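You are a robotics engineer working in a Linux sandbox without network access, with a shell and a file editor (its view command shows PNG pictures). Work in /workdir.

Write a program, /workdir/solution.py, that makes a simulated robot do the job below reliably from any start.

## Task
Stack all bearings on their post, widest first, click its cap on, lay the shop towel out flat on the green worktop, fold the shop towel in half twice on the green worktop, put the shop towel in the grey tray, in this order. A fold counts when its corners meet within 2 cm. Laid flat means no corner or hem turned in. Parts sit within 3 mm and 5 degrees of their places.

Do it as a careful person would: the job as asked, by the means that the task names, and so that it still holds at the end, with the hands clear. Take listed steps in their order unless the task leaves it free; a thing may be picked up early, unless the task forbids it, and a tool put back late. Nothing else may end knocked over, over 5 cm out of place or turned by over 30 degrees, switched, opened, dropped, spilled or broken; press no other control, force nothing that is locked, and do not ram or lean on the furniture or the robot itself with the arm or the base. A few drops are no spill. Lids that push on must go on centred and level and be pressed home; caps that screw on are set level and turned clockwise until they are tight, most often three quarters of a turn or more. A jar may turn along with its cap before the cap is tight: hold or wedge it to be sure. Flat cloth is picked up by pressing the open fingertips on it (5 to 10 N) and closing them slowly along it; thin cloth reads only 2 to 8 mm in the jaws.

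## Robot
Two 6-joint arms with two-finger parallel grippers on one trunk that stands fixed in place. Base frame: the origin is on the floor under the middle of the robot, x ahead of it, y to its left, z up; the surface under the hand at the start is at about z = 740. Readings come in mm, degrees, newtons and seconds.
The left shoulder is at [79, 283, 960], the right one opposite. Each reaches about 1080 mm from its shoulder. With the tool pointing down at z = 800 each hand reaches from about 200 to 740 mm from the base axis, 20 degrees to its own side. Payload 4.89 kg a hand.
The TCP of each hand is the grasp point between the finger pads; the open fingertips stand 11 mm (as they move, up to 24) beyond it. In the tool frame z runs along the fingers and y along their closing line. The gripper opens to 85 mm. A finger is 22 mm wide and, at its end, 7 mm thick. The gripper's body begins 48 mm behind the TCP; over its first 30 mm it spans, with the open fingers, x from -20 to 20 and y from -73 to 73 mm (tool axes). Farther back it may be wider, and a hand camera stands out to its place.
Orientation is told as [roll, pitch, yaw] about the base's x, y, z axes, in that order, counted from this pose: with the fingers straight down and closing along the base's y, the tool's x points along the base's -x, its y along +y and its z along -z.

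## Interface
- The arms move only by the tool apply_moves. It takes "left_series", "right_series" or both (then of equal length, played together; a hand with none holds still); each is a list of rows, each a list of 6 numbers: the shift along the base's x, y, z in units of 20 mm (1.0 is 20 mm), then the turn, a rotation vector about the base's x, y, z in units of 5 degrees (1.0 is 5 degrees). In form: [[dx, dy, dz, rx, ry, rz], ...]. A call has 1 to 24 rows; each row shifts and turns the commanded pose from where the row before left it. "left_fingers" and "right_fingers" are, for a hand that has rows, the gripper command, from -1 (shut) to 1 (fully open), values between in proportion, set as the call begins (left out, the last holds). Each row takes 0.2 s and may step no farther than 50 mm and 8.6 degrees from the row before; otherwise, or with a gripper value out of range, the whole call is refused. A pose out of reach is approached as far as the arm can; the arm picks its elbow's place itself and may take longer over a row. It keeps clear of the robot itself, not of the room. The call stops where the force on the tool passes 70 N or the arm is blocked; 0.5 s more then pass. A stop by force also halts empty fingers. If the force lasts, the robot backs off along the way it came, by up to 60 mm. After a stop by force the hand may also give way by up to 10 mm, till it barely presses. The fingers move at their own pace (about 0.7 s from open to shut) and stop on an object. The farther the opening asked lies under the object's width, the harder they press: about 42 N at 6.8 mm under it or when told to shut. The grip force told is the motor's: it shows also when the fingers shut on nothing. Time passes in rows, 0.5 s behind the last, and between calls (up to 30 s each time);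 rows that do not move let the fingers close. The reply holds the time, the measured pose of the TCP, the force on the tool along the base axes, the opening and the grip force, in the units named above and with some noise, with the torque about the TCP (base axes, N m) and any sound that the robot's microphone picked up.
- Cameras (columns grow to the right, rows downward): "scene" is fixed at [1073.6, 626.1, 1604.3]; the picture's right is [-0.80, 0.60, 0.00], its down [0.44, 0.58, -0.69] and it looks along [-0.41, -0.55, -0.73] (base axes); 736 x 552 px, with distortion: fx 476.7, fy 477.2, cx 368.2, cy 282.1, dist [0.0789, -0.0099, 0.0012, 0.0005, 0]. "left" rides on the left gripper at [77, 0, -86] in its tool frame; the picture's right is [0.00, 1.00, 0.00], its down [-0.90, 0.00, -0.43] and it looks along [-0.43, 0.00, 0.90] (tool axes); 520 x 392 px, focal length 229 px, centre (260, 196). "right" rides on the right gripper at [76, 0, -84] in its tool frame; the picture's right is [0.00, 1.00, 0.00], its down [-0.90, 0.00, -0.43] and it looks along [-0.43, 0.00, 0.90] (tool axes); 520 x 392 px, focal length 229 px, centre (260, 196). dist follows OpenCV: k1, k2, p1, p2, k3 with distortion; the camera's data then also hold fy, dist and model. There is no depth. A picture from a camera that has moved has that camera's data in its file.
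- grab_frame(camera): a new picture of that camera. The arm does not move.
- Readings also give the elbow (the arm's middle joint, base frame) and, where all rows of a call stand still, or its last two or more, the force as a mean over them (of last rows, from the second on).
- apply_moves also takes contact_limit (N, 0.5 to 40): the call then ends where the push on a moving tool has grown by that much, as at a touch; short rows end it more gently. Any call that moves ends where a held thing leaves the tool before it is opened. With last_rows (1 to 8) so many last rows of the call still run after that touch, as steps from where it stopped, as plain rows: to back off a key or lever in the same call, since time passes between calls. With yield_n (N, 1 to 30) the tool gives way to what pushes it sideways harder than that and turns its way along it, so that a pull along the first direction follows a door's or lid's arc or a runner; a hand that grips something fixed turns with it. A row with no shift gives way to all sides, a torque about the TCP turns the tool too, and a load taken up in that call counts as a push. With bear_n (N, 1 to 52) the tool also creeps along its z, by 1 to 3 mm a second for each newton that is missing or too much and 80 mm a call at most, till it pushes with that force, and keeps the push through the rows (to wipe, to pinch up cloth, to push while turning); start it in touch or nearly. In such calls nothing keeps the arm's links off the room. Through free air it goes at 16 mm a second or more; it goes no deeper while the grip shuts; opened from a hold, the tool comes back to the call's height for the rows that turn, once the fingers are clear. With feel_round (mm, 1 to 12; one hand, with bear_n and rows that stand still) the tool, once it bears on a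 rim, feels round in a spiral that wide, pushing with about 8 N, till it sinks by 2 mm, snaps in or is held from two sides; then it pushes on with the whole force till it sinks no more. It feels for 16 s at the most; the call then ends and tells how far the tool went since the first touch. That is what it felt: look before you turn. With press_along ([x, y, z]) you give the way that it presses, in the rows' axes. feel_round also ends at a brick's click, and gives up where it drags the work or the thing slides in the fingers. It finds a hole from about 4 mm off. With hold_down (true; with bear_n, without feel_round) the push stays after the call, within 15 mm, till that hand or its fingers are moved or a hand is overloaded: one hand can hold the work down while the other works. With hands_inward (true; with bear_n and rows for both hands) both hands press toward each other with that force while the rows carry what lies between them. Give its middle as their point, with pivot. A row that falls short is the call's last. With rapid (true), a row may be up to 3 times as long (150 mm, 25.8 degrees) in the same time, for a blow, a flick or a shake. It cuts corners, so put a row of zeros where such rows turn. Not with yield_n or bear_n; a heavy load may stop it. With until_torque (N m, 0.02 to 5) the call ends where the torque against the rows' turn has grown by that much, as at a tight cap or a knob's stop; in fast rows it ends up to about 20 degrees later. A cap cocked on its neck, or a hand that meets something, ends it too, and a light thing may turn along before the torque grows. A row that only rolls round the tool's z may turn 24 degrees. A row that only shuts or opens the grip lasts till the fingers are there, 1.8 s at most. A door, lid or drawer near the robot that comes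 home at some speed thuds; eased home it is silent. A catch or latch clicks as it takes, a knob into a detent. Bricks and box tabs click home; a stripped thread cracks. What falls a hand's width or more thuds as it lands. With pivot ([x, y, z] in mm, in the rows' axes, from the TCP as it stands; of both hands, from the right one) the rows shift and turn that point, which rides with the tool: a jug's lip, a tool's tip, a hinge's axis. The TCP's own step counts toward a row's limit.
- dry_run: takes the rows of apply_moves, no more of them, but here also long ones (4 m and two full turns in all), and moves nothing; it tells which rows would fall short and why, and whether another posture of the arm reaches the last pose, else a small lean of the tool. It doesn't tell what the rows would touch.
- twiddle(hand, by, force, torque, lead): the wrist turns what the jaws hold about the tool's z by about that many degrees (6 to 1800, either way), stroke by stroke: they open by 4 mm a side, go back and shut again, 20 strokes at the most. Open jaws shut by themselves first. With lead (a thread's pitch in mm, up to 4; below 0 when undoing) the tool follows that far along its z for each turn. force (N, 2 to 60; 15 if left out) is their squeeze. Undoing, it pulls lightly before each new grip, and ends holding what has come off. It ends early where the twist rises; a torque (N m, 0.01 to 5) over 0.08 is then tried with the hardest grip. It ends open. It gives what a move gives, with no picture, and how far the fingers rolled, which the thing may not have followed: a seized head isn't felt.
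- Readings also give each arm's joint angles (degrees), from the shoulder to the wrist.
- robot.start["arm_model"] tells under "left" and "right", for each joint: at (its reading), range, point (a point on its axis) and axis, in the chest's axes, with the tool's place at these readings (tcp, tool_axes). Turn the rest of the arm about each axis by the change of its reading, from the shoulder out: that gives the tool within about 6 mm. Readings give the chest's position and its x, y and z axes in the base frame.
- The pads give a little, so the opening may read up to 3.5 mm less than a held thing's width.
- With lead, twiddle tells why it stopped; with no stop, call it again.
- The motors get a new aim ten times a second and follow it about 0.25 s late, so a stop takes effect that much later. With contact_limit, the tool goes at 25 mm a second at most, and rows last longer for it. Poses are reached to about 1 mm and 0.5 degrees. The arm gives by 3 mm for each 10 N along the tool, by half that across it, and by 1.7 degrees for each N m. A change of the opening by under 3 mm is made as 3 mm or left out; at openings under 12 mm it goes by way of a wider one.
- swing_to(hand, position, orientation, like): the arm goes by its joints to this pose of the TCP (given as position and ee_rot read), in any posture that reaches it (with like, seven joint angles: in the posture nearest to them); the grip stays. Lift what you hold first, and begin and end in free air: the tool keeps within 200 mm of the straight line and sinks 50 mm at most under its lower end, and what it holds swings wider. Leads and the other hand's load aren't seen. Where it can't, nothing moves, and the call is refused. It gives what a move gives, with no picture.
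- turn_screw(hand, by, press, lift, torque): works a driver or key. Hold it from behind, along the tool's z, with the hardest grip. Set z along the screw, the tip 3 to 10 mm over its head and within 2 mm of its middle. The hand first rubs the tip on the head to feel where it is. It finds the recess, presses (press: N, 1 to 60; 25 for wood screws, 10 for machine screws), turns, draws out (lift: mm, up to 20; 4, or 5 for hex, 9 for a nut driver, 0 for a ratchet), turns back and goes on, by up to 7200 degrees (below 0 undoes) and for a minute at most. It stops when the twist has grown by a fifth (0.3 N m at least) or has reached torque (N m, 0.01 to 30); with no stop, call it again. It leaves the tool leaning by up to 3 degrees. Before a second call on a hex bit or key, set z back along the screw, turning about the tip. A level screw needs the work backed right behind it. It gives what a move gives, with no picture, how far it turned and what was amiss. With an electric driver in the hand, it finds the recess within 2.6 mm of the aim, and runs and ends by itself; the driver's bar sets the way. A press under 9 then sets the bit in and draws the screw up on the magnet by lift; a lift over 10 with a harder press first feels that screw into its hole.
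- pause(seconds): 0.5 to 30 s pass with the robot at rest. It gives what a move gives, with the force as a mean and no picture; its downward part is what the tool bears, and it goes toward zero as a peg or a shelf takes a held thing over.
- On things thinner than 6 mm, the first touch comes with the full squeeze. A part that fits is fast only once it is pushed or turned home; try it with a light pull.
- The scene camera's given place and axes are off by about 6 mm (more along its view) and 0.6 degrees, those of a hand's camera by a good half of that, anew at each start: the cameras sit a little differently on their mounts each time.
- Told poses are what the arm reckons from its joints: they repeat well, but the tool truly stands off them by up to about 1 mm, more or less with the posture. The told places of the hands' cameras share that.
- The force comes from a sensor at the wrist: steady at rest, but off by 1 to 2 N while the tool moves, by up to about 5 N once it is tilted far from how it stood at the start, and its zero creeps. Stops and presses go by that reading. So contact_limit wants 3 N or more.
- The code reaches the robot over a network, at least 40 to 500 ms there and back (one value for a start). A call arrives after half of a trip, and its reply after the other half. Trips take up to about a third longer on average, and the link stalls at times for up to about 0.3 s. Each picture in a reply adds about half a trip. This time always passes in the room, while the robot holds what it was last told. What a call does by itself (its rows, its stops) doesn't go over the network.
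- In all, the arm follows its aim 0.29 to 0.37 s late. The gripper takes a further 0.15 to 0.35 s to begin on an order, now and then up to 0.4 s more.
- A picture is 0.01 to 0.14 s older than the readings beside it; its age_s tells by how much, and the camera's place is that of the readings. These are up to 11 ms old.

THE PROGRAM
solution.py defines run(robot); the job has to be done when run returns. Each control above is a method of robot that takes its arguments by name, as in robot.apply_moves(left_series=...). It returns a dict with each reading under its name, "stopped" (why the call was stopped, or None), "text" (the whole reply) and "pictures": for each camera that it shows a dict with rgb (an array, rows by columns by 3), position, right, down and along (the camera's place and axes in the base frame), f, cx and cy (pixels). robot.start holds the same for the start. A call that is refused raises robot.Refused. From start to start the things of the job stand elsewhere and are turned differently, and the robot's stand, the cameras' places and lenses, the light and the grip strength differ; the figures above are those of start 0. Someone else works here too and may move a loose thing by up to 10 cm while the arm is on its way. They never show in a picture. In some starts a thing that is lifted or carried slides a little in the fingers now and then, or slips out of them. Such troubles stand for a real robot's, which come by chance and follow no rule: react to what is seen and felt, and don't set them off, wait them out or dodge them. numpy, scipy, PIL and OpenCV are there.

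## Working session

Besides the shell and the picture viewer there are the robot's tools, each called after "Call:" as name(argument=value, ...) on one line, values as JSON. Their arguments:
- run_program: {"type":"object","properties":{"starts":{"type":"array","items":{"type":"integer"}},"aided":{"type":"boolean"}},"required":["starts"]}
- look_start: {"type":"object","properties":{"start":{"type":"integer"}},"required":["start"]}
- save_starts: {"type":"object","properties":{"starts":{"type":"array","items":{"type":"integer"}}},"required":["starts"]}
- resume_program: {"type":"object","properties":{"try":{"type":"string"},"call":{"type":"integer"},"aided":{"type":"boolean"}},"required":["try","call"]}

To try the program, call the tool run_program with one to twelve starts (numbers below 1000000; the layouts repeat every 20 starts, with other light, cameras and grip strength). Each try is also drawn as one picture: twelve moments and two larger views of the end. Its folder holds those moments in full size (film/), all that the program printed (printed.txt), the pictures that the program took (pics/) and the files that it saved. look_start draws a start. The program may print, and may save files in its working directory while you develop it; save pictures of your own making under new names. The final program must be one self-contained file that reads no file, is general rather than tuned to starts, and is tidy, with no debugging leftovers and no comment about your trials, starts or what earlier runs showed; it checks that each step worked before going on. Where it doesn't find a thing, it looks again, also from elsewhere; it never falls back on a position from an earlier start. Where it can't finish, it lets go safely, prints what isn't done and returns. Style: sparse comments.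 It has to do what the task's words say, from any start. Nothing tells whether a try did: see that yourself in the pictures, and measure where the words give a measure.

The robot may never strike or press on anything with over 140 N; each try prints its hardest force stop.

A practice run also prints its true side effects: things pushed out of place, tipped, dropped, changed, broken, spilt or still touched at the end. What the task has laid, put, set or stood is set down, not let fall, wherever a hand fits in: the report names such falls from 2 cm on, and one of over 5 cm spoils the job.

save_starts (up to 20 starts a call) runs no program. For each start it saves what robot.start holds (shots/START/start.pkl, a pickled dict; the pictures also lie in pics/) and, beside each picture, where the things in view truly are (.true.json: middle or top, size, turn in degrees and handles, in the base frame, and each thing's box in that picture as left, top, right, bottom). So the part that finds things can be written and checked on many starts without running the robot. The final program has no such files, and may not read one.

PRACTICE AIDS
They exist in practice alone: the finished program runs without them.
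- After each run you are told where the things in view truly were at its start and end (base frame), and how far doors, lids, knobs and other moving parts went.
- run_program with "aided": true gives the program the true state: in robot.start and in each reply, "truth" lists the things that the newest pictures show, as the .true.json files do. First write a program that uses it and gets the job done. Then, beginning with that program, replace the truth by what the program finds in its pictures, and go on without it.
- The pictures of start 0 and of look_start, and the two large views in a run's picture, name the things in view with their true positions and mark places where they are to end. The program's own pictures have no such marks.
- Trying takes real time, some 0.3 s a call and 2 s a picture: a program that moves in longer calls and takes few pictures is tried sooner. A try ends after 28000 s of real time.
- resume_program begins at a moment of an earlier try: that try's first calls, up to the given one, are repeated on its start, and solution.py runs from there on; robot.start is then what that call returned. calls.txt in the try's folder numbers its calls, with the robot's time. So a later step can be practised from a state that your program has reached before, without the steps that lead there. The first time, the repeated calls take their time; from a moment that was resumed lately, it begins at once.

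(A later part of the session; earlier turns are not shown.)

Call:
run_program(starts=[112,117,110,109,125,108,111,113,119,118,122,106], aided=true)

```text
start 112: the program ran to its end; ended at 1200 s after 971 calls; force stops 0; side effects: none; picture: runs/041_start112/film.png
truly, at the start (base frame, mm): white-sealed bearing middle [599.0, 308.0, 755.0], turned -46.0 degrees; black-sealed bearing middle [494.0, 134.0, 756.0], turned -11.0 degrees; blue-sealed bearing middle [504.0, 318.0, 756.0], turned -111.0 degrees; red-sealed bearing middle [580.0, 158.0, 755.0], turned -90.0 degrees; green-sealed bearing middle [363.0, 267.0, 754.0], turned 28.0 degrees; orange-sealed bearing middle [586.0, 220.0, 754.0], turned -90.0 degrees; brown-sealed bearing middle [526.0, 230.0, 753.0], turned -90.0 degrees; keeper cap middle [282.0, 240.0, 752.0], turned 91.0 degrees; shop towel middle [492.0, -133.0, 760.0], its own corners [[463.0, -139.0, 741.0], [420.0, -234.0, 742.0], [568.0, -192.0, 741.0], [549.0, 1.0, 742.0]], 24% lying open; green worktop top [647.0, -160.0, 740.0], turned -90.0 degrees; grey tray top [457.0, -462.0, 744.0], turned -60.0 degrees; new copper coil middle [608.0, 710.0, 759.0], turned -90.0 degrees; red scrap tray middle [728.0, 680.0, 757.0], turned -90.0 degrees; wing nut middle [668.0, 847.0, 867.0], turned -90.0 degrees; volute cover middle [654.0, 900.0, 875.0], turned -90.0 degrees; seal ring middle [668.0, 900.0, 848.0], turned -90.0 degrees
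truly, at the end (base frame, mm): white-sealed bearing middle [373.0, 195.0, 769.0], turned -61.0 degrees; black-sealed bearing middle [374.0, 195.0, 783.0], turned 7.0 degrees; blue-sealed bearing middle [374.0, 195.0, 798.0], turned -101.0 degrees; red-sealed bearing middle [374.0, 195.0, 811.0], turned -88.0 degrees; green-sealed bearing middle [374.0, 195.0, 822.0], turned -16.0 degrees; orange-sealed bearing middle [374.0, 195.0, 833.0], turned -87.0 degrees; brown-sealed bearing middle [374.0, 195.0, 842.0], turned -103.0 degrees; keeper cap middle [549.0, 262.0, 758.0], turned 77.0 degrees; shop towel middle [442.0, -458.0, 748.0], its own corners [[466.0, -327.0, 751.0], [475.0, -329.0, 756.0], [462.0, -334.0, 759.0], [466.0, -324.0, 750.0]], 26% lying open; green worktop top [647.0, -160.0, 740.0], turned -90.0 degrees; grey tray top [457.0, -462.0, 744.0], turned -60.0 degrees; blue t-shirt middle [745.0, -522.0, 784.0], its own corners (two of the hem, then the upper outer ends) [[651.0, -530.0, 743.0], [755.0, -504.0, 742.0], [664.0, -648.0, 752.0], [676.0, -463.0, 741.0]], the middle of its top edge [854.0, -554.0, 744.0], 12% lying open; grey tray middle [457.0, -462.0, 757.0], turned -60.0 degrees; bearing board middle [459.0, 233.0, 744.0], turned -90.0 degrees; bearing post middle [374.0, 195.0, 804.0], turned -89.0 degrees

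start 117: the program ran to its end; ended at 850 s after 631 calls; force stops 0; side effects: none; picture: runs/041_start117/film.png
truly, at the start (base frame, mm): white-sealed bearing middle [591.0, 167.0, 755.0], turned 127.0 degrees; black-sealed bearing middle [461.0, 118.0, 756.0], turned -153.0 degrees; blue-sealed bearing middle [487.0, 222.0, 756.0], turned -14.0 degrees; red-sealed bearing middle [580.0, 58.0, 755.0], turned -90.0 degrees; green-sealed bearing middle [382.0, 170.0, 754.0], turned 148.0 degrees; orange-sealed bearing middle [524.0, 50.0, 754.0], turned -73.0 degrees; brown-sealed bearing middle [448.0, 49.0, 753.0], turned 92.0 degrees; keeper cap middle [305.0, 231.0, 758.0], turned 76.0 degrees; shop towel middle [539.0, -252.0, 759.0], its own corners [[508.0, -239.0, 741.0], [444.0, -332.0, 746.0], [589.0, -308.0, 741.0], [655.0, -112.0, 741.0]], 29% lying open; green worktop top [647.0, -260.0, 740.0], turned -90.0 degrees; grey tray top [453.0, -546.0, 744.0], turned -76.0 degrees; red scrap tray middle [728.0, 580.0, 757.0], turned -90.0 degrees; new copper coil middle [608.0, 610.0, 759.0], turned -90.0 degrees; bearing board middle [458.0, 130.0, 744.0], turned -90.0 degrees
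truly, at the end (base frame, mm): white-sealed bearing middle [373.0, 91.0, 769.0], turned 112.0 degrees; black-sealed bearing middle [373.0, 90.0, 783.0], turned -136.0 degrees; blue-sealed bearing middle [373.0, 91.0, 798.0], turned -15.0 degrees; red-sealed bearing middle [373.0, 90.0, 811.0], turned -119.0 degrees; green-sealed bearing middle [373.0, 91.0, 822.0], turned 119.0 degrees; orange-sealed bearing middle [373.0, 90.0, 833.0], turned -89.0 degrees; brown-sealed bearing middle [373.0, 91.0, 842.0], turned 105.0 degrees; keeper cap middle [373.0, 90.0, 856.0], turned 31.0 degrees; shop towel middle [470.0, -560.0, 748.0], its own corners [[551.0, -456.0, 747.0], [553.0, -454.0, 745.0], [550.0, -468.0, 760.0], [543.0, -459.0, 767.0]], 26% lying open; green worktop top [647.0, -260.0, 740.0], turned -90.0 degrees; grey tray top [453.0, -546.0, 744.0], turned -76.0 degrees; blue t-shirt middle [745.0, -622.0, 784.0], its own corners (two of the hem, then the upper outer ends) [[651.0, -630.0, 743.0], [755.0, -604.0, 742.0], [664.0, -748.0, 752.0], [676.0, -563.0, 741.0]], the middle of its top edge [854.0, -654.0, 744.0], 12% lying open; grey tray middle [453.0, -546.0, 757.0], turned -76.0 degrees

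start 110: the program ran to its end; ended at 952 s after 649 calls; force stops 0; side effects: none; picture: runs/041_start110/film.png
truly, at the start (base frame, mm): white-sealed bearing middle [697.0, 238.0, 755.0], turned 26.0 degrees; black-sealed bearing middle [597.0, 81.0, 756.0], turned -13.0 degrees; blue-sealed bearing middle [584.0, 294.0, 754.0], turned 54.0 degrees; red-sealed bearing middle [680.0, 108.0, 755.0], turned -90.0 degrees; green-sealed bearing middle [503.0, 218.0, 754.0], turned 8.0 degrees; orange-sealed bearing middle [570.0, 207.0, 754.0], turned -53.0 degrees; brown-sealed bearing middle [625.0, 193.0, 753.0], turned -90.0 degrees; keeper cap middle [352.0, 224.0, 749.0], turned -150.0 degrees; shop towel middle [563.0, -153.0, 763.0], its own corners [[534.0, -164.0, 741.0], [472.0, -242.0, 741.0], [613.0, -216.0, 748.0], [647.0, -7.0, 741.0]], 22% lying open; green worktop top [747.0, -210.0, 740.0], turned -90.0 degrees; grey tray top [566.0, -519.0, 744.0], turned -96.0 degrees; bearing post middle [473.0, 140.0, 804.0], turned -90.0 degrees; bearing board middle [558.0, 180.0, 744.0], turned -90.0 degrees; grey tray middle [566.0, -519.0, 757.0], turned -96.0 degrees
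truly, at the end (base frame, mm): white-sealed bearing middle [468.0, 146.0, 769.0], turned 12.0 degrees; black-sealed bearing middle [468.0, 146.0, 783.0], turned 2.0 degrees; blue-sealed bearing middle [468.0, 146.0, 798.0], turned 142.0 degrees; red-sealed bearing middle [468.0, 146.0, 811.0], turned -89.0 degrees; green-sealed bearing middle [468.0, 146.0, 822.0], turned -21.0 degrees; orange-sealed bearing middle [468.0, 146.0, 833.0], turned -37.0 degrees; brown-sealed bearing middle [468.0, 146.0, 842.0], turned -91.0 degrees; keeper cap middle [468.0, 146.0, 856.0], turned -103.0 degrees; shop towel middle [573.0, -534.0, 747.0], its own corners [[684.0, -458.0, 747.0], [685.0, -459.0, 745.0], [680.0, -469.0, 758.0], [676.0, -462.0, 766.0]], 26% lying open; green worktop top [747.0, -210.0, 740.0], turned -90.0 degrees; grey tray top [566.0, -519.0, 744.0], turned -96.0 degrees; blue t-shirt middle [845.0, -573.0, 784.0], its own corners (two of the hem, then the upper outer ends) [[751.0, -580.0, 743.0], [855.0, -554.0, 742.0], [764.0, -698.0, 752.0], [776.0, -513.0, 741.0]], the middle of its top edge [954.0, -604.0, 744.0], 12% lying open; grey tray middle [566.0, -519.0, 757.0], turned -96.0 degrees; bearing post middle [468.0, 146.0, 804.0], turned -90.0 degrees; bearing board middle [555.0, 184.0, 744.0], turned -91.0 degrees

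start 109: the program ran to its end; ended at 810 s after 620 calls; force stops 0; side effects: none; picture: runs/041_start109/film.png
truly, at the start (base frame, mm): white-sealed bearing middle [576.0, 240.0, 755.0], turned -90.0 degrees; black-sealed bearing middle [462.0, 104.0, 756.0], turned 154.0 degrees; blue-sealed bearing middle [495.0, 292.0, 754.0], turned -112.0 degrees; red-sealed bearing middle [563.0, 77.0, 755.0], turned 36.0 degrees; green-sealed bearing middle [291.0, 186.0, 752.0], turned -65.0 degrees; orange-sealed bearing middle [586.0, 170.0, 754.0], turned -90.0 degrees; brown-sealed bearing middle [487.0, 189.0, 753.0], turned 47.0 degrees; keeper cap middle [622.0, 295.0, 753.0], turned 85.0 degrees; shop towel middle [564.0, -126.0, 759.0], its own corners [[536.0, -137.0, 741.0], [503.0, -233.0, 741.0], [659.0, -168.0, 757.0], [611.0, 42.0, 741.0]], 29% lying open; green worktop top [647.0, -210.0, 740.0], turned -90.0 degrees; grey tray top [474.0, -513.0, 744.0], turned -90.0 degrees; new copper coil middle [608.0, 660.0, 759.0], turned -90.0 degrees; red scrap tray middle [728.0, 630.0, 757.0], turned -90.0 degrees; wing nut middle [668.0, 797.0, 867.0], turned -90.0 degrees; volute cover middle [654.0, 850.0, 875.0], turned -90.0 degrees; seal ring middle [668.0, 850.0, 848.0], turned -90.0 degrees
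truly, at the end (base frame, mm): white-sealed bearing middle [373.0, 140.0, 769.0], turned -104.0 degrees; black-sealed bearing middle [373.0, 140.0, 783.0], turned -144.0 degrees; blue-sealed bearing middle [374.0, 140.0, 798.0], turned -18.0 degrees; red-sealed bearing middle [374.0, 140.0, 811.0], turned 38.0 degrees; green-sealed bearing middle [373.0, 140.0, 822.0], turned -62.0 degrees; orange-sealed bearing middle [373.0, 140.0, 833.0], turned -89.0 degrees; brown-sealed bearing middle [373.0, 140.0, 842.0], turned 33.0 degrees; keeper cap middle [373.0, 140.0, 856.0], turned -139.0 degrees; shop towel middle [453.0, -500.0, 748.0], its own corners [[531.0, -386.0, 746.0], [539.0, -402.0, 755.0], [524.0, -396.0, 750.0], [520.0, -382.0, 748.0]], 27% lying open; green worktop top [647.0, -210.0, 740.0], turned -90.0 degrees; grey tray top [474.0, -513.0, 744.0], turned -90.0 degrees; blue t-shirt middle [745.0, -572.0, 784.0], its own corners (two of the hem, then the upper outer ends) [[651.0, -580.0, 743.0], [755.0, -554.0, 742.0], [664.0, -698.0, 752.0], [676.0, -513.0, 741.0]], the middle of its top edge [854.0, -604.0, 744.0], 12% lying open; grey tray middle [474.0, -513.0, 757.0], turned -90.0 degrees; new copper coil middle [608.0, 660.0, 759.0], turned -90.0 degrees; bearing board middle [458.0, 180.0, 744.0], turned -90.0 degrees; bearing post middle [373.0, 140.0, 804.0], turned -89.0 degrees

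start 125: the program ran to its end; ended at 1091 s after 643 calls; force stops 0; side effects: none; picture: runs/041_start125/film.png
truly, at the start (base frame, mm): white-sealed bearing middle [629.0, 293.0, 753.0], turned 16.0 degrees; black-sealed bearing middle [507.0, 121.0, 755.0], turned 37.0 degrees; blue-sealed bearing middle [492.0, 292.0, 756.0], turned -90.0 degrees; red-sealed bearing middle [580.0, 158.0, 755.0], turned -90.0 degrees; green-sealed bearing middle [362.0, 321.0, 754.0], turned -95.0 degrees; orange-sealed bearing middle [586.0, 220.0, 754.0], turned -90.0 degrees; brown-sealed bearing middle [454.0, 211.0, 753.0], turned -85.0 degrees; keeper cap middle [278.0, 225.0, 752.0], turned 87.0 degrees; shop towel middle [543.0, -176.0, 759.0], its own corners [[511.0, -161.0, 741.0], [433.0, -213.0, 746.0], [586.0, -268.0, 741.0], [681.0, -70.0, 741.0]], 28% lying open; green worktop top [647.0, -160.0, 740.0], turned -90.0 degrees; grey tray top [450.0, -506.0, 744.0], turned -116.0 degrees; new copper coil middle [608.0, 710.0, 759.0], turned -90.0 degrees; red scrap tray middle [728.0, 680.0, 757.0], turned -90.0 degrees; wing nut middle [668.0, 847.0, 867.0], turned -90.0 degrees; volute cover middle [654.0, 900.0, 875.0], turned -90.0 degrees; seal ring middle [668.0, 900.0, 848.0], turned -90.0 degrees
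truly, at the end (base frame, mm): white-sealed bearing middle [373.0, 190.0, 769.0], turned -2.0 degrees; black-sealed bearing middle [374.0, 190.0, 783.0], turned -46.0 degrees; blue-sealed bearing middle [374.0, 190.0, 798.0], turned -92.0 degrees; red-sealed bearing middle [373.0, 190.0, 811.0], turned -120.0 degrees; green-sealed bearing middle [373.0, 189.0, 822.0], turned -43.0 degrees; orange-sealed bearing middle [374.0, 189.0, 833.0], turned -90.0 degrees; brown-sealed bearing middle [374.0, 190.0, 842.0], turned -101.0 degrees; keeper cap middle [373.0, 190.0, 856.0], turned -77.0 degrees; shop towel middle [457.0, -504.0, 747.0], its own corners [[441.0, -373.0, 748.0], [447.0, -371.0, 745.0], [455.0, -375.0, 756.0], [445.0, -375.0, 761.0]], 26% lying open; green worktop top [647.0, -160.0, 740.0], turned -90.0 degrees; grey tray top [450.0, -506.0, 744.0], turned -116.0 degrees; blue t-shirt middle [745.0, -522.0, 784.0], its own corners (two of the hem, then the upper outer ends) [[651.0, -530.0, 743.0], [755.0, -504.0, 742.0], [664.0, -648.0, 752.0], [676.0, -463.0, 741.0]], the middle of its top edge [854.0, -554.0, 744.0], 12% lying open; grey tray middle [450.0, -506.0, 757.0], turned -116.0 degrees; bearing board middle [458.0, 230.0, 744.0], turned -90.0 degrees; bearing post middle [373.0, 190.0, 804.0], turned -90.0 degrees; new copper coil middle [608.0, 710.0, 759.0], turned -90.0 degrees

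start 108: the program ran to its end; ended at 877 s after 620 calls; force stops 0; side effects: none; picture: runs/041_start108/film.png
truly, at the start (base frame, mm): white-sealed bearing middle [669.0, 271.0, 755.0], turned -104.0 degrees; black-sealed bearing middle [594.0, 118.0, 756.0], turned -90.0 degrees; blue-sealed bearing middle [533.0, 284.0, 756.0], turned -159.0 degrees; red-sealed bearing middle [699.0, 111.0, 755.0], turned -36.0 degrees; green-sealed bearing middle [533.0, 217.0, 754.0], turned 171.0 degrees; orange-sealed bearing middle [686.0, 170.0, 754.0], turned -90.0 degrees; brown-sealed bearing middle [615.0, 187.0, 753.0], turned 148.0 degrees; keeper cap middle [452.0, 304.0, 752.0], turned 9.0 degrees; shop towel middle [601.0, -164.0, 760.0], its own corners [[575.0, -146.0, 741.0], [493.0, -213.0, 742.0], [653.0, -260.0, 742.0], [745.0, -53.0, 741.0]], 27% lying open; green worktop top [747.0, -210.0, 740.0], turned -90.0 degrees; grey tray top [556.0, -565.0, 744.0], turned -117.0 degrees; bearing board middle [558.0, 180.0, 744.0], turned -90.0 degrees; bearing post middle [473.0, 140.0, 804.0], turned -90.0 degrees
truly, at the end (base frame, mm): white-sealed bearing middle [471.0, 141.0, 769.0], turned -118.0 degrees; black-sealed bearing middle [471.0, 141.0, 783.0], turned -91.0 degrees; blue-sealed bearing middle [471.0, 141.0, 798.0], turned -153.0 degrees; red-sealed bearing middle [471.0, 141.0, 811.0], turned -104.0 degrees; green-sealed bearing middle [471.0, 141.0, 822.0], turned 156.0 degrees; orange-sealed bearing middle [471.0, 142.0, 833.0], turned -105.0 degrees; brown-sealed bearing middle [471.0, 142.0, 842.0], turned 117.0 degrees; keeper cap middle [471.0, 141.0, 856.0], turned 131.0 degrees; shop towel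 middle [567.0, -566.0, 747.0], its own corners [[560.0, -432.0, 747.0], [568.0, -430.0, 745.0], [570.0, -440.0, 758.0], [568.0, -433.0, 756.0]], 27% lying open; green worktop top [747.0, -210.0, 740.0], turned -90.0 degrees; grey tray top [556.0, -565.0, 744.0], turned -117.0 degrees; blue t-shirt middle [845.0, -572.0, 784.0], its own corners (two of the hem, then the upper outer ends) [[751.0, -580.0, 743.0], [855.0, -554.0, 742.0], [764.0, -698.0, 752.0], [776.0, -513.0, 741.0]], the middle of its top edge [954.0, -604.0, 744.0], 12% lying open; grey tray middle [556.0, -565.0, 757.0], turned -117.0 degrees; bearing post middle [471.0, 141.0, 804.0], turned -90.0 degrees; bearing board middle [556.0, 181.0, 744.0], turned -90.0 degrees; new copper coil middle [708.0, 660.0, 759.0], turned -90.0 degrees

start 111: the program ran to its end; ended at 1197 s after 760 calls; force stops 0; side effects: none; picture: runs/041_start111/film.png
truly, at the start (base frame, mm): white-sealed bearing middle [597.0, 292.0, 755.0], turned 93.0 degrees; black-sealed bearing middle [468.0, 131.0, 756.0], turned 171.0 degrees; blue-sealed bearing middle [504.0, 305.0, 756.0], turned -68.0 degrees; red-sealed bearing middle [508.0, 214.0, 755.0], turned 86.0 degrees; green-sealed bearing middle [378.0, 326.0, 754.0], turned 126.0 degrees; orange-sealed bearing middle [586.0, 220.0, 754.0], turned -90.0 degrees; brown-sealed bearing middle [446.0, 195.0, 753.0], turned -63.0 degrees; keeper cap middle [325.0, 353.0, 752.0], turned -2.0 degrees; shop towel middle [611.0, -152.0, 760.0], its own corners [[562.0, -148.0, 742.0], [504.0, -203.0, 744.0], [621.0, -238.0, 745.0], [749.0, -35.0, 741.0]], 29% lying open; green worktop top [647.0, -160.0, 740.0], turned -90.0 degrees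; grey tray top [496.0, -452.0, 744.0], turned -94.0 degrees; new copper coil middle [608.0, 710.0, 759.0], turned -90.0 degrees; bearing post middle [373.0, 190.0, 804.0], turned -90.0 degrees; red scrap tray middle [728.0, 680.0, 757.0], turned -90.0 degrees; wing nut middle [668.0, 847.0, 867.0], turned -90.0 degrees; bearing board middle [458.0, 230.0, 744.0], turned -90.0 degrees
truly, at the end (base frame, mm): white-sealed bearing middle [374.0, 189.0, 769.0], turned 79.0 degrees; black-sealed bearing middle [374.0, 189.0, 783.0], turned -171.0 degrees; blue-sealed bearing middle [374.0, 189.0, 798.0], turned -37.0 degrees; red-sealed bearing middle [374.0, 189.0, 811.0], turned 103.0 degrees; green-sealed bearing middle [374.0, 189.0, 822.0], turned 158.0 degrees; orange-sealed bearing middle [374.0, 189.0, 833.0], turned -89.0 degrees; brown-sealed bearing middle [374.0, 189.0, 842.0], turned -64.0 degrees; keeper cap middle [374.0, 189.0, 856.0], turned 62.0 degrees; shop towel middle [499.0, -452.0, 748.0], its own corners [[591.0, -364.0, 761.0], [591.0, -359.0, 763.0], [590.0, -358.0, 746.0], [597.0, -364.0, 746.0]], 26% lying open; green worktop top [647.0, -160.0, 740.0], turned -90.0 degrees; grey tray top [496.0, -452.0, 744.0], turned -94.0 degrees; blue t-shirt middle [745.0, -523.0, 784.0], its own corners (two of the hem, then the upper outer ends) [[651.0, -530.0, 743.0], [755.0, -504.0, 742.0], [664.0, -648.0, 752.0], [676.0, -463.0, 741.0]], the middle of its top edge [854.0, -554.0, 744.0], 12% lying open; grey tray middle [496.0, -452.0, 757.0], turned -94.0 degrees; bearing board middle [458.0, 229.0, 744.0], turned -90.0 degrees; bearing post middle [374.0, 189.0, 804.0], turned -89.0 degrees; new copper coil middle [608.0, 710.0, 759.0], turned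 -90.0 degrees

start 113: the program ran to its end; ended at 886 s after 581 calls; force stops 0; side effects: none; picture: runs/041_start113/film.png
truly, at the start (base frame, mm): white-sealed bearing middle [677.0, 221.0, 755.0], turned -135.0 degrees; black-sealed bearing middle [558.0, 124.0, 756.0], turned 2.0 degrees; blue-sealed bearing middle [499.0, 213.0, 756.0], turned 37.0 degrees; red-sealed bearing middle [663.0, 64.0, 755.0], turned 100.0 degrees; green-sealed bearing middle [403.0, 188.0, 754.0], turned 65.0 degrees; orange-sealed bearing middle [686.0, 120.0, 754.0], turned -90.0 degrees; brown-sealed bearing middle [557.0, 41.0, 753.0], turned -114.0 degrees; keeper cap middle [396.0, 246.0, 753.0], turned -129.0 degrees; shop towel middle [618.0, -234.0, 761.0], its own corners [[594.0, -222.0, 741.0], [512.0, -285.0, 743.0], [666.0, -311.0, 741.0], [765.0, -153.0, 741.0]], 25% lying open; green worktop top [747.0, -260.0, 740.0], turned -90.0 degrees; grey tray top [546.0, -629.0, 744.0], turned -84.0 degrees; new copper coil middle [708.0, 610.0, 759.0], turned -90.0 degrees; bearing board middle [558.0, 130.0, 744.0], turned -90.0 degrees; red scrap tray middle [828.0, 580.0, 757.0], turned -90.0 degrees; bearing post middle [473.0, 90.0, 804.0], turned -90.0 degrees; wing nut middle [768.0, 747.0, 867.0], turned -90.0 degrees
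truly, at the end (base frame, mm): white-sealed bearing middle [472.0, 90.0, 769.0], turned -150.0 degrees; black-sealed bearing middle [473.0, 90.0, 783.0], turned 15.0 degrees; blue-sealed bearing middle [473.0, 90.0, 798.0], turned -39.0 degrees; red-sealed bearing middle [473.0, 91.0, 811.0], turned 175.0 degrees; green-sealed bearing middle [473.0, 90.0, 822.0], turned 65.0 degrees; orange-sealed bearing middle [473.0, 90.0, 833.0], turned -105.0 degrees; shop towel middle [531.0, -618.0, 747.0], its own corners [[604.0, -508.0, 747.0], [606.0, -507.0, 745.0], [595.0, -508.0, 761.0], [608.0, -508.0, 751.0]], 26% lying open; green worktop top [747.0, -260.0, 740.0], turned -90.0 degrees; grey tray top [546.0, -629.0, 744.0], turned -84.0 degrees; blue t-shirt middle [845.0, -623.0, 784.0], its own corners (two of the hem, then the upper outer ends) [[751.0, -630.0, 743.0], [855.0, -604.0, 742.0], [764.0, -748.0, 752.0], [776.0, -563.0, 741.0]], the middle of its top edge [954.0, -654.0, 744.0], 12% lying open; grey tray middle [546.0, -629.0, 757.0], turned -84.0 degrees

start 119: the program ran to its end; ended at 1232 s after 753 calls; force stops 0; side effects: none; picture: runs/041_start119/film.png
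truly, at the start (base frame, mm): white-sealed bearing middle [770.0, 272.0, 754.0], turned 75.0 degrees; black-sealed bearing middle [625.0, 71.0, 756.0], turned 171.0 degrees; blue-sealed bearing middle [654.0, 268.0, 756.0], turned -57.0 degrees; red-sealed bearing middle [732.0, 143.0, 755.0], turned -52.0 degrees; green-sealed bearing middle [455.0, 270.0, 754.0], turned -76.0 degrees; orange-sealed bearing middle [597.0, 149.0, 754.0], turned -111.0 degrees; brown-sealed bearing middle [676.0, 180.0, 753.0], turned -90.0 degrees; keeper cap middle [510.0, 300.0, 752.0], turned -2.0 degrees; shop towel middle [708.0, -167.0, 761.0], its own corners [[679.0, -157.0, 741.0], [593.0, -209.0, 741.0], [754.0, -246.0, 741.0], [829.0, -64.0, 741.0]], 28% lying open; green worktop top [797.0, -210.0, 740.0], turned -90.0 degrees; grey tray top [594.0, -512.0, 744.0], turned -93.0 degrees; bearing post middle [523.0, 140.0, 804.0], turned -90.0 degrees; bearing board middle [608.0, 180.0, 744.0], turned -90.0 degrees; new copper coil middle [758.0, 660.0, 759.0], turned -90.0 degrees
truly, at the end (base frame, mm): white-sealed bearing middle [522.0, 138.0, 769.0], turned -128.0 degrees; black-sealed bearing middle [522.0, 138.0, 783.0], turned 81.0 degrees; blue-sealed bearing middle [522.0, 138.0, 798.0], turned -58.0 degrees; red-sealed bearing middle [522.0, 138.0, 811.0], turned -81.0 degrees; green-sealed bearing middle [522.0, 138.0, 822.0], turned -14.0 degrees; orange-sealed bearing middle [522.0, 138.0, 833.0], turned -127.0 degrees; brown-sealed bearing middle [522.0, 138.0, 842.0], turned -120.0 degrees; keeper cap middle [522.0, 138.0, 856.0], turned 97.0 degrees; shop towel middle [586.0, -526.0, 749.0], its own corners [[686.0, -517.0, 749.0], [684.0,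 -479.0, 749.0], [654.0, -429.0, 749.0], [673.0, -437.0, 748.0]], 25% lying open; green worktop top [797.0, -210.0, 740.0], turned -90.0 degrees; grey tray top [594.0, -512.0, 744.0], turned -93.0 degrees; blue t-shirt middle [895.0, -573.0, 784.0], its own corners (two of the hem, then the upper outer ends) [[801.0, -580.0, 743.0], [905.0, -554.0, 742.0], [814.0, -698.0, 752.0], [826.0, -513.0, 741.0]], the middle of its top edge [1004.0, -604.0, 744.0], 12% lying open; grey tray middle [594.0, -512.0, 757.0], turned -93.0 degrees; bearing post middle [522.0, 138.0, 804.0], turned -90.0 degrees

start 118: the program ran to its end; ended at 966 s after 944 calls; force stops 0; side effects: none; picture: runs/041_start118/film.png
truly, at the start (base frame, mm): white-sealed bearing middle [566.0, 263.0, 755.0], turned 170.0 degrees; black-sealed bearing middle [464.0, 87.0, 756.0], turned -26.0 degrees; blue-sealed bearing middle [316.0, 292.0, 754.0], turned 75.0 degrees; red-sealed bearing middle [556.0, 111.0, 755.0], turned -67.0 degrees; green-sealed bearing middle [244.0, 284.0, 752.0], turned -154.0 degrees; orange-sealed bearing middle [536.0, 170.0, 754.0], turned -90.0 degrees; brown-sealed bearing middle [434.0, 174.0, 753.0], turned -69.0 degrees; keeper cap middle [377.0, 61.0, 749.0], turned 2.0 degrees; shop towel middle [496.0, -235.0, 761.0], its own corners [[473.0, -200.0, 741.0], [391.0, -275.0, 743.0], [514.0, -350.0, 750.0], [615.0, -136.0, 741.0]], 25% lying open; green worktop top [597.0, -210.0, 740.0], turned -90.0 degrees; grey tray top [400.0, -506.0, 744.0], turned -80.0 degrees; new copper coil middle [558.0, 660.0, 759.0], turned -90.0 degrees; bearing board middle [408.0, 180.0, 744.0], turned -90.0 degrees; red scrap tray middle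 [678.0, 630.0, 757.0], turned -90.0 degrees; bearing post middle [323.0, 140.0, 804.0], turned -90.0 degrees
truly, at the end (base frame, mm): white-sealed bearing middle [312.0, 139.0, 769.0], turned -172.0 degrees; black-sealed bearing middle [312.0, 139.0, 783.0], turned -14.0 degrees; blue-sealed bearing middle [312.0, 139.0, 798.0], turned 164.0 degrees; red-sealed bearing middle [311.0, 139.0, 811.0], turned -67.0 degrees; green-sealed bearing middle [242.0, 346.0, 745.0], turned 180.0 degrees; orange-sealed bearing middle [532.0, 168.0, 754.0], turned -90.0 degrees; brown-sealed bearing middle [430.0, 172.0, 753.0], turned -69.0 degrees; keeper cap middle [377.0, 59.0, 749.0], turned 3.0 degrees; shop towel middle [392.0, -497.0, 747.0], its own corners [[460.0, -369.0, 752.0], [470.0, -397.0, 745.0], [424.0, -388.0, 749.0], [464.0, -376.0, 757.0]], 28% lying open; green worktop top [597.0, -210.0, 740.0], turned -90.0 degrees; grey tray top [400.0, -507.0, 744.0], turned -81.0 degrees; blue t-shirt middle [695.0, -572.0, 784.0], its own corners (two of the hem, then the upper outer ends) [[601.0, -580.0, 743.0], [705.0, -554.0, 742.0], [614.0, -698.0, 752.0], [626.0, -513.0, 741.0]], the middle of its top edge [804.0, -604.0, 744.0], 12% lying open; new copper coil middle [558.0, 660.0, 759.0], turned -90.0 degrees; grey tray middle [400.0, -507.0, 757.0], turned -81.0 degrees; red scrap tray middle [678.0, 630.0, 757.0], turned -90.0 degrees; bearing board middle [403.0, 178.0, 744.0], turned -90.0 degrees

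start 122: the program ran to its end; ended at 958 s after 656 calls; force stops 0; side effects: none; picture: runs/041_start122/film.png
truly, at the start (base frame, mm): white-sealed bearing middle [666.0, 263.0, 755.0], turned 95.0 degrees; black-sealed bearing middle [561.0, 139.0, 756.0], turned 62.0 degrees; blue-sealed bearing middle [547.0, 315.0, 756.0], turned -107.0 degrees; red-sealed bearing middle [592.0, 227.0, 755.0], turned -4.0 degrees; green-sealed bearing middle [442.0, 344.0, 751.0], turned 29.0 degrees; orange-sealed bearing middle [511.0, 231.0, 754.0], turned 171.0 degrees; brown-sealed bearing middle [349.0, 197.0, 753.0], turned -15.0 degrees; keeper cap middle [469.0, 111.0, 749.0], turned 69.0 degrees; shop towel middle [592.0, -116.0, 762.0], its own corners [[568.0, -95.0, 741.0], [487.0, -162.0, 748.0], [619.0, -209.0, 741.0], [732.0, -49.0, 744.0]], 25% lying open; green worktop top [697.0, -160.0, 740.0], turned -90.0 degrees; grey tray top [514.0, -452.0, 744.0], turned -98.0 degrees; bearing post middle [423.0, 190.0, 804.0], turned -90.0 degrees; bearing board middle [508.0, 230.0, 744.0], turned -90.0 degrees; new copper coil middle [658.0, 710.0, 759.0], turned -90.0 degrees; red scrap tray middle [778.0, 680.0, 757.0], turned -90.0 degrees
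truly, at the end (base frame, mm): white-sealed bearing middle [418.0, 193.0, 769.0], turned 76.0 degrees; black-sealed bearing middle [418.0, 193.0, 783.0], turned 77.0 degrees; blue-sealed bearing middle [418.0, 193.0, 798.0], turned -91.0 degrees; red-sealed bearing middle [418.0, 193.0, 811.0], turned -13.0 degrees; green-sealed bearing middle [418.0, 193.0, 822.0], turned 118.0 degrees; orange-sealed bearing middle [418.0, 193.0, 833.0], turned 126.0 degrees; brown-sealed bearing middle [418.0, 193.0, 842.0], turned 134.0 degrees; keeper cap middle [418.0, 193.0, 856.0], turned 59.0 degrees; shop towel middle [521.0, -468.0, 747.0], its own corners [[635.0, -397.0, 747.0], [635.0, -397.0, 745.0], [629.0, -405.0, 754.0], [626.0, -395.0, 765.0]], 26% lying open; green worktop top [697.0, -160.0, 740.0], turned -90.0 degrees; grey tray top [514.0, -452.0, 744.0], turned -98.0 degrees; blue t-shirt middle [795.0, -522.0, 784.0], its own corners (two of the hem, then the upper outer ends) [[701.0, -530.0, 743.0], [805.0, -504.0, 742.0], [714.0, -648.0, 752.0], [726.0, -463.0, 741.0]], the middle of its top edge [904.0, -554.0, 744.0], 12% lying open; grey tray middle [514.0, -452.0, 757.0], turned -98.0 degrees; bearing board middle [507.0, 231.0, 744.0], turned -90.0 degrees; bearing post middle [418.0, 193.0, 804.0], turned -90.0 degrees

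start 106: the program ran to its end; ended at 857 s after 610 calls; force stops 0; side effects: none; picture: runs/041_start106/film.png
truly, at the start (base frame, mm): white-sealed bearing middle [611.0, 190.0, 755.0], turned -114.0 degrees; black-sealed bearing middle [462.0, 78.0, 756.0], turned -46.0 degrees; blue-sealed bearing middle [492.0, 192.0, 756.0], turned -90.0 degrees; red-sealed bearing middle [570.0, 30.0, 755.0], turned -85.0 degrees; green-sealed bearing middle [381.0, 216.0, 754.0], turned -147.0 degrees; orange-sealed bearing middle [586.0, 120.0, 754.0], turned -90.0 degrees; brown-sealed bearing middle [538.0, 99.0, 753.0], turned 41.0 degrees; keeper cap middle [310.0, 213.0, 758.0], turned -73.0 degrees; shop towel middle [472.0, -182.0, 759.0], its own corners [[443.0, -185.0, 741.0], [399.0, -282.0, 743.0], [558.0, -237.0, 741.0], [525.0, -34.0, 741.0]], 27% lying open; green worktop top [647.0, -260.0, 740.0], turned -90.0 degrees; bearing board middle [458.0, 130.0, 744.0], turned -90.0 degrees; bearing post middle [373.0, 90.0, 804.0], turned -90.0 degrees; new copper coil middle [608.0, 610.0, 759.0], turned -90.0 degrees; red scrap tray middle [728.0, 580.0, 757.0], turned -90.0 degrees
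truly, at the end (base frame, mm): white-sealed bearing middle [371.0, 92.0, 769.0], turned -128.0 degrees; black-sealed bearing middle [371.0, 92.0, 783.0], turned 2.0 degrees; blue-sealed bearing middle [371.0, 93.0, 798.0], turned -151.0 degrees; red-sealed bearing middle [370.0, 93.0, 811.0], turned -78.0 degrees; green-sealed bearing middle [371.0, 93.0, 822.0], turned 171.0 degrees; orange-sealed bearing middle [371.0, 93.0, 833.0], turned -30.0 degrees; keeper cap middle [371.0, 93.0, 856.0], turned -102.0 degrees; shop towel middle [458.0, -603.0, 747.0], its own corners [[567.0, -522.0, 747.0], [570.0, -516.0, 745.0], [558.0, -527.0, 754.0], [561.0, -524.0, 754.0]], 26% lying open; green worktop top [647.0, -260.0, 740.0], turned -90.0 degrees; grey tray top [465.0, -617.0, 744.0], turned -104.0 degrees; blue t-shirt middle [744.0, -623.0, 784.0], its own corners (two of the hem, then the upper outer ends) [[651.0, -630.0, 742.0], [755.0, -604.0, 742.0], [665.0, -751.0, 752.0], [676.0, -563.0, 741.0]], the middle of its top edge [854.0, -654.0, 744.0], 12% lying open; new copper coil middle [608.0, 610.0, 759.0], turned -90.0 degrees; grey tray middle [465.0, -617.0, 757.0], turned -104.0 degrees; red scrap tray middle [728.0, 580.0, 757.0], turned -90.0 degrees
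```

```bash
cd /workdir; wc -l src/*.py; ls runs | tail -15
```

```text
   112 src/p0_head.py
   135 src/p1_rig.py
   204 src/p2_view.py
   312 src/p3_parts.py
   389 src/p4_stack.py
   213 src/p5_cloth.py
   234 src/p6_towel.py
   202 src/p7_flat.py
   250 src/p8_fold.py
    45 src/p9_main.py
  2096 total
040_start95
040_start97
040_start99
041_start106
041_start108
041_start109
041_start110
041_start111
041_start112
041_start113
041_start117
041_start118
041_start119
041_start122
041_start125
```

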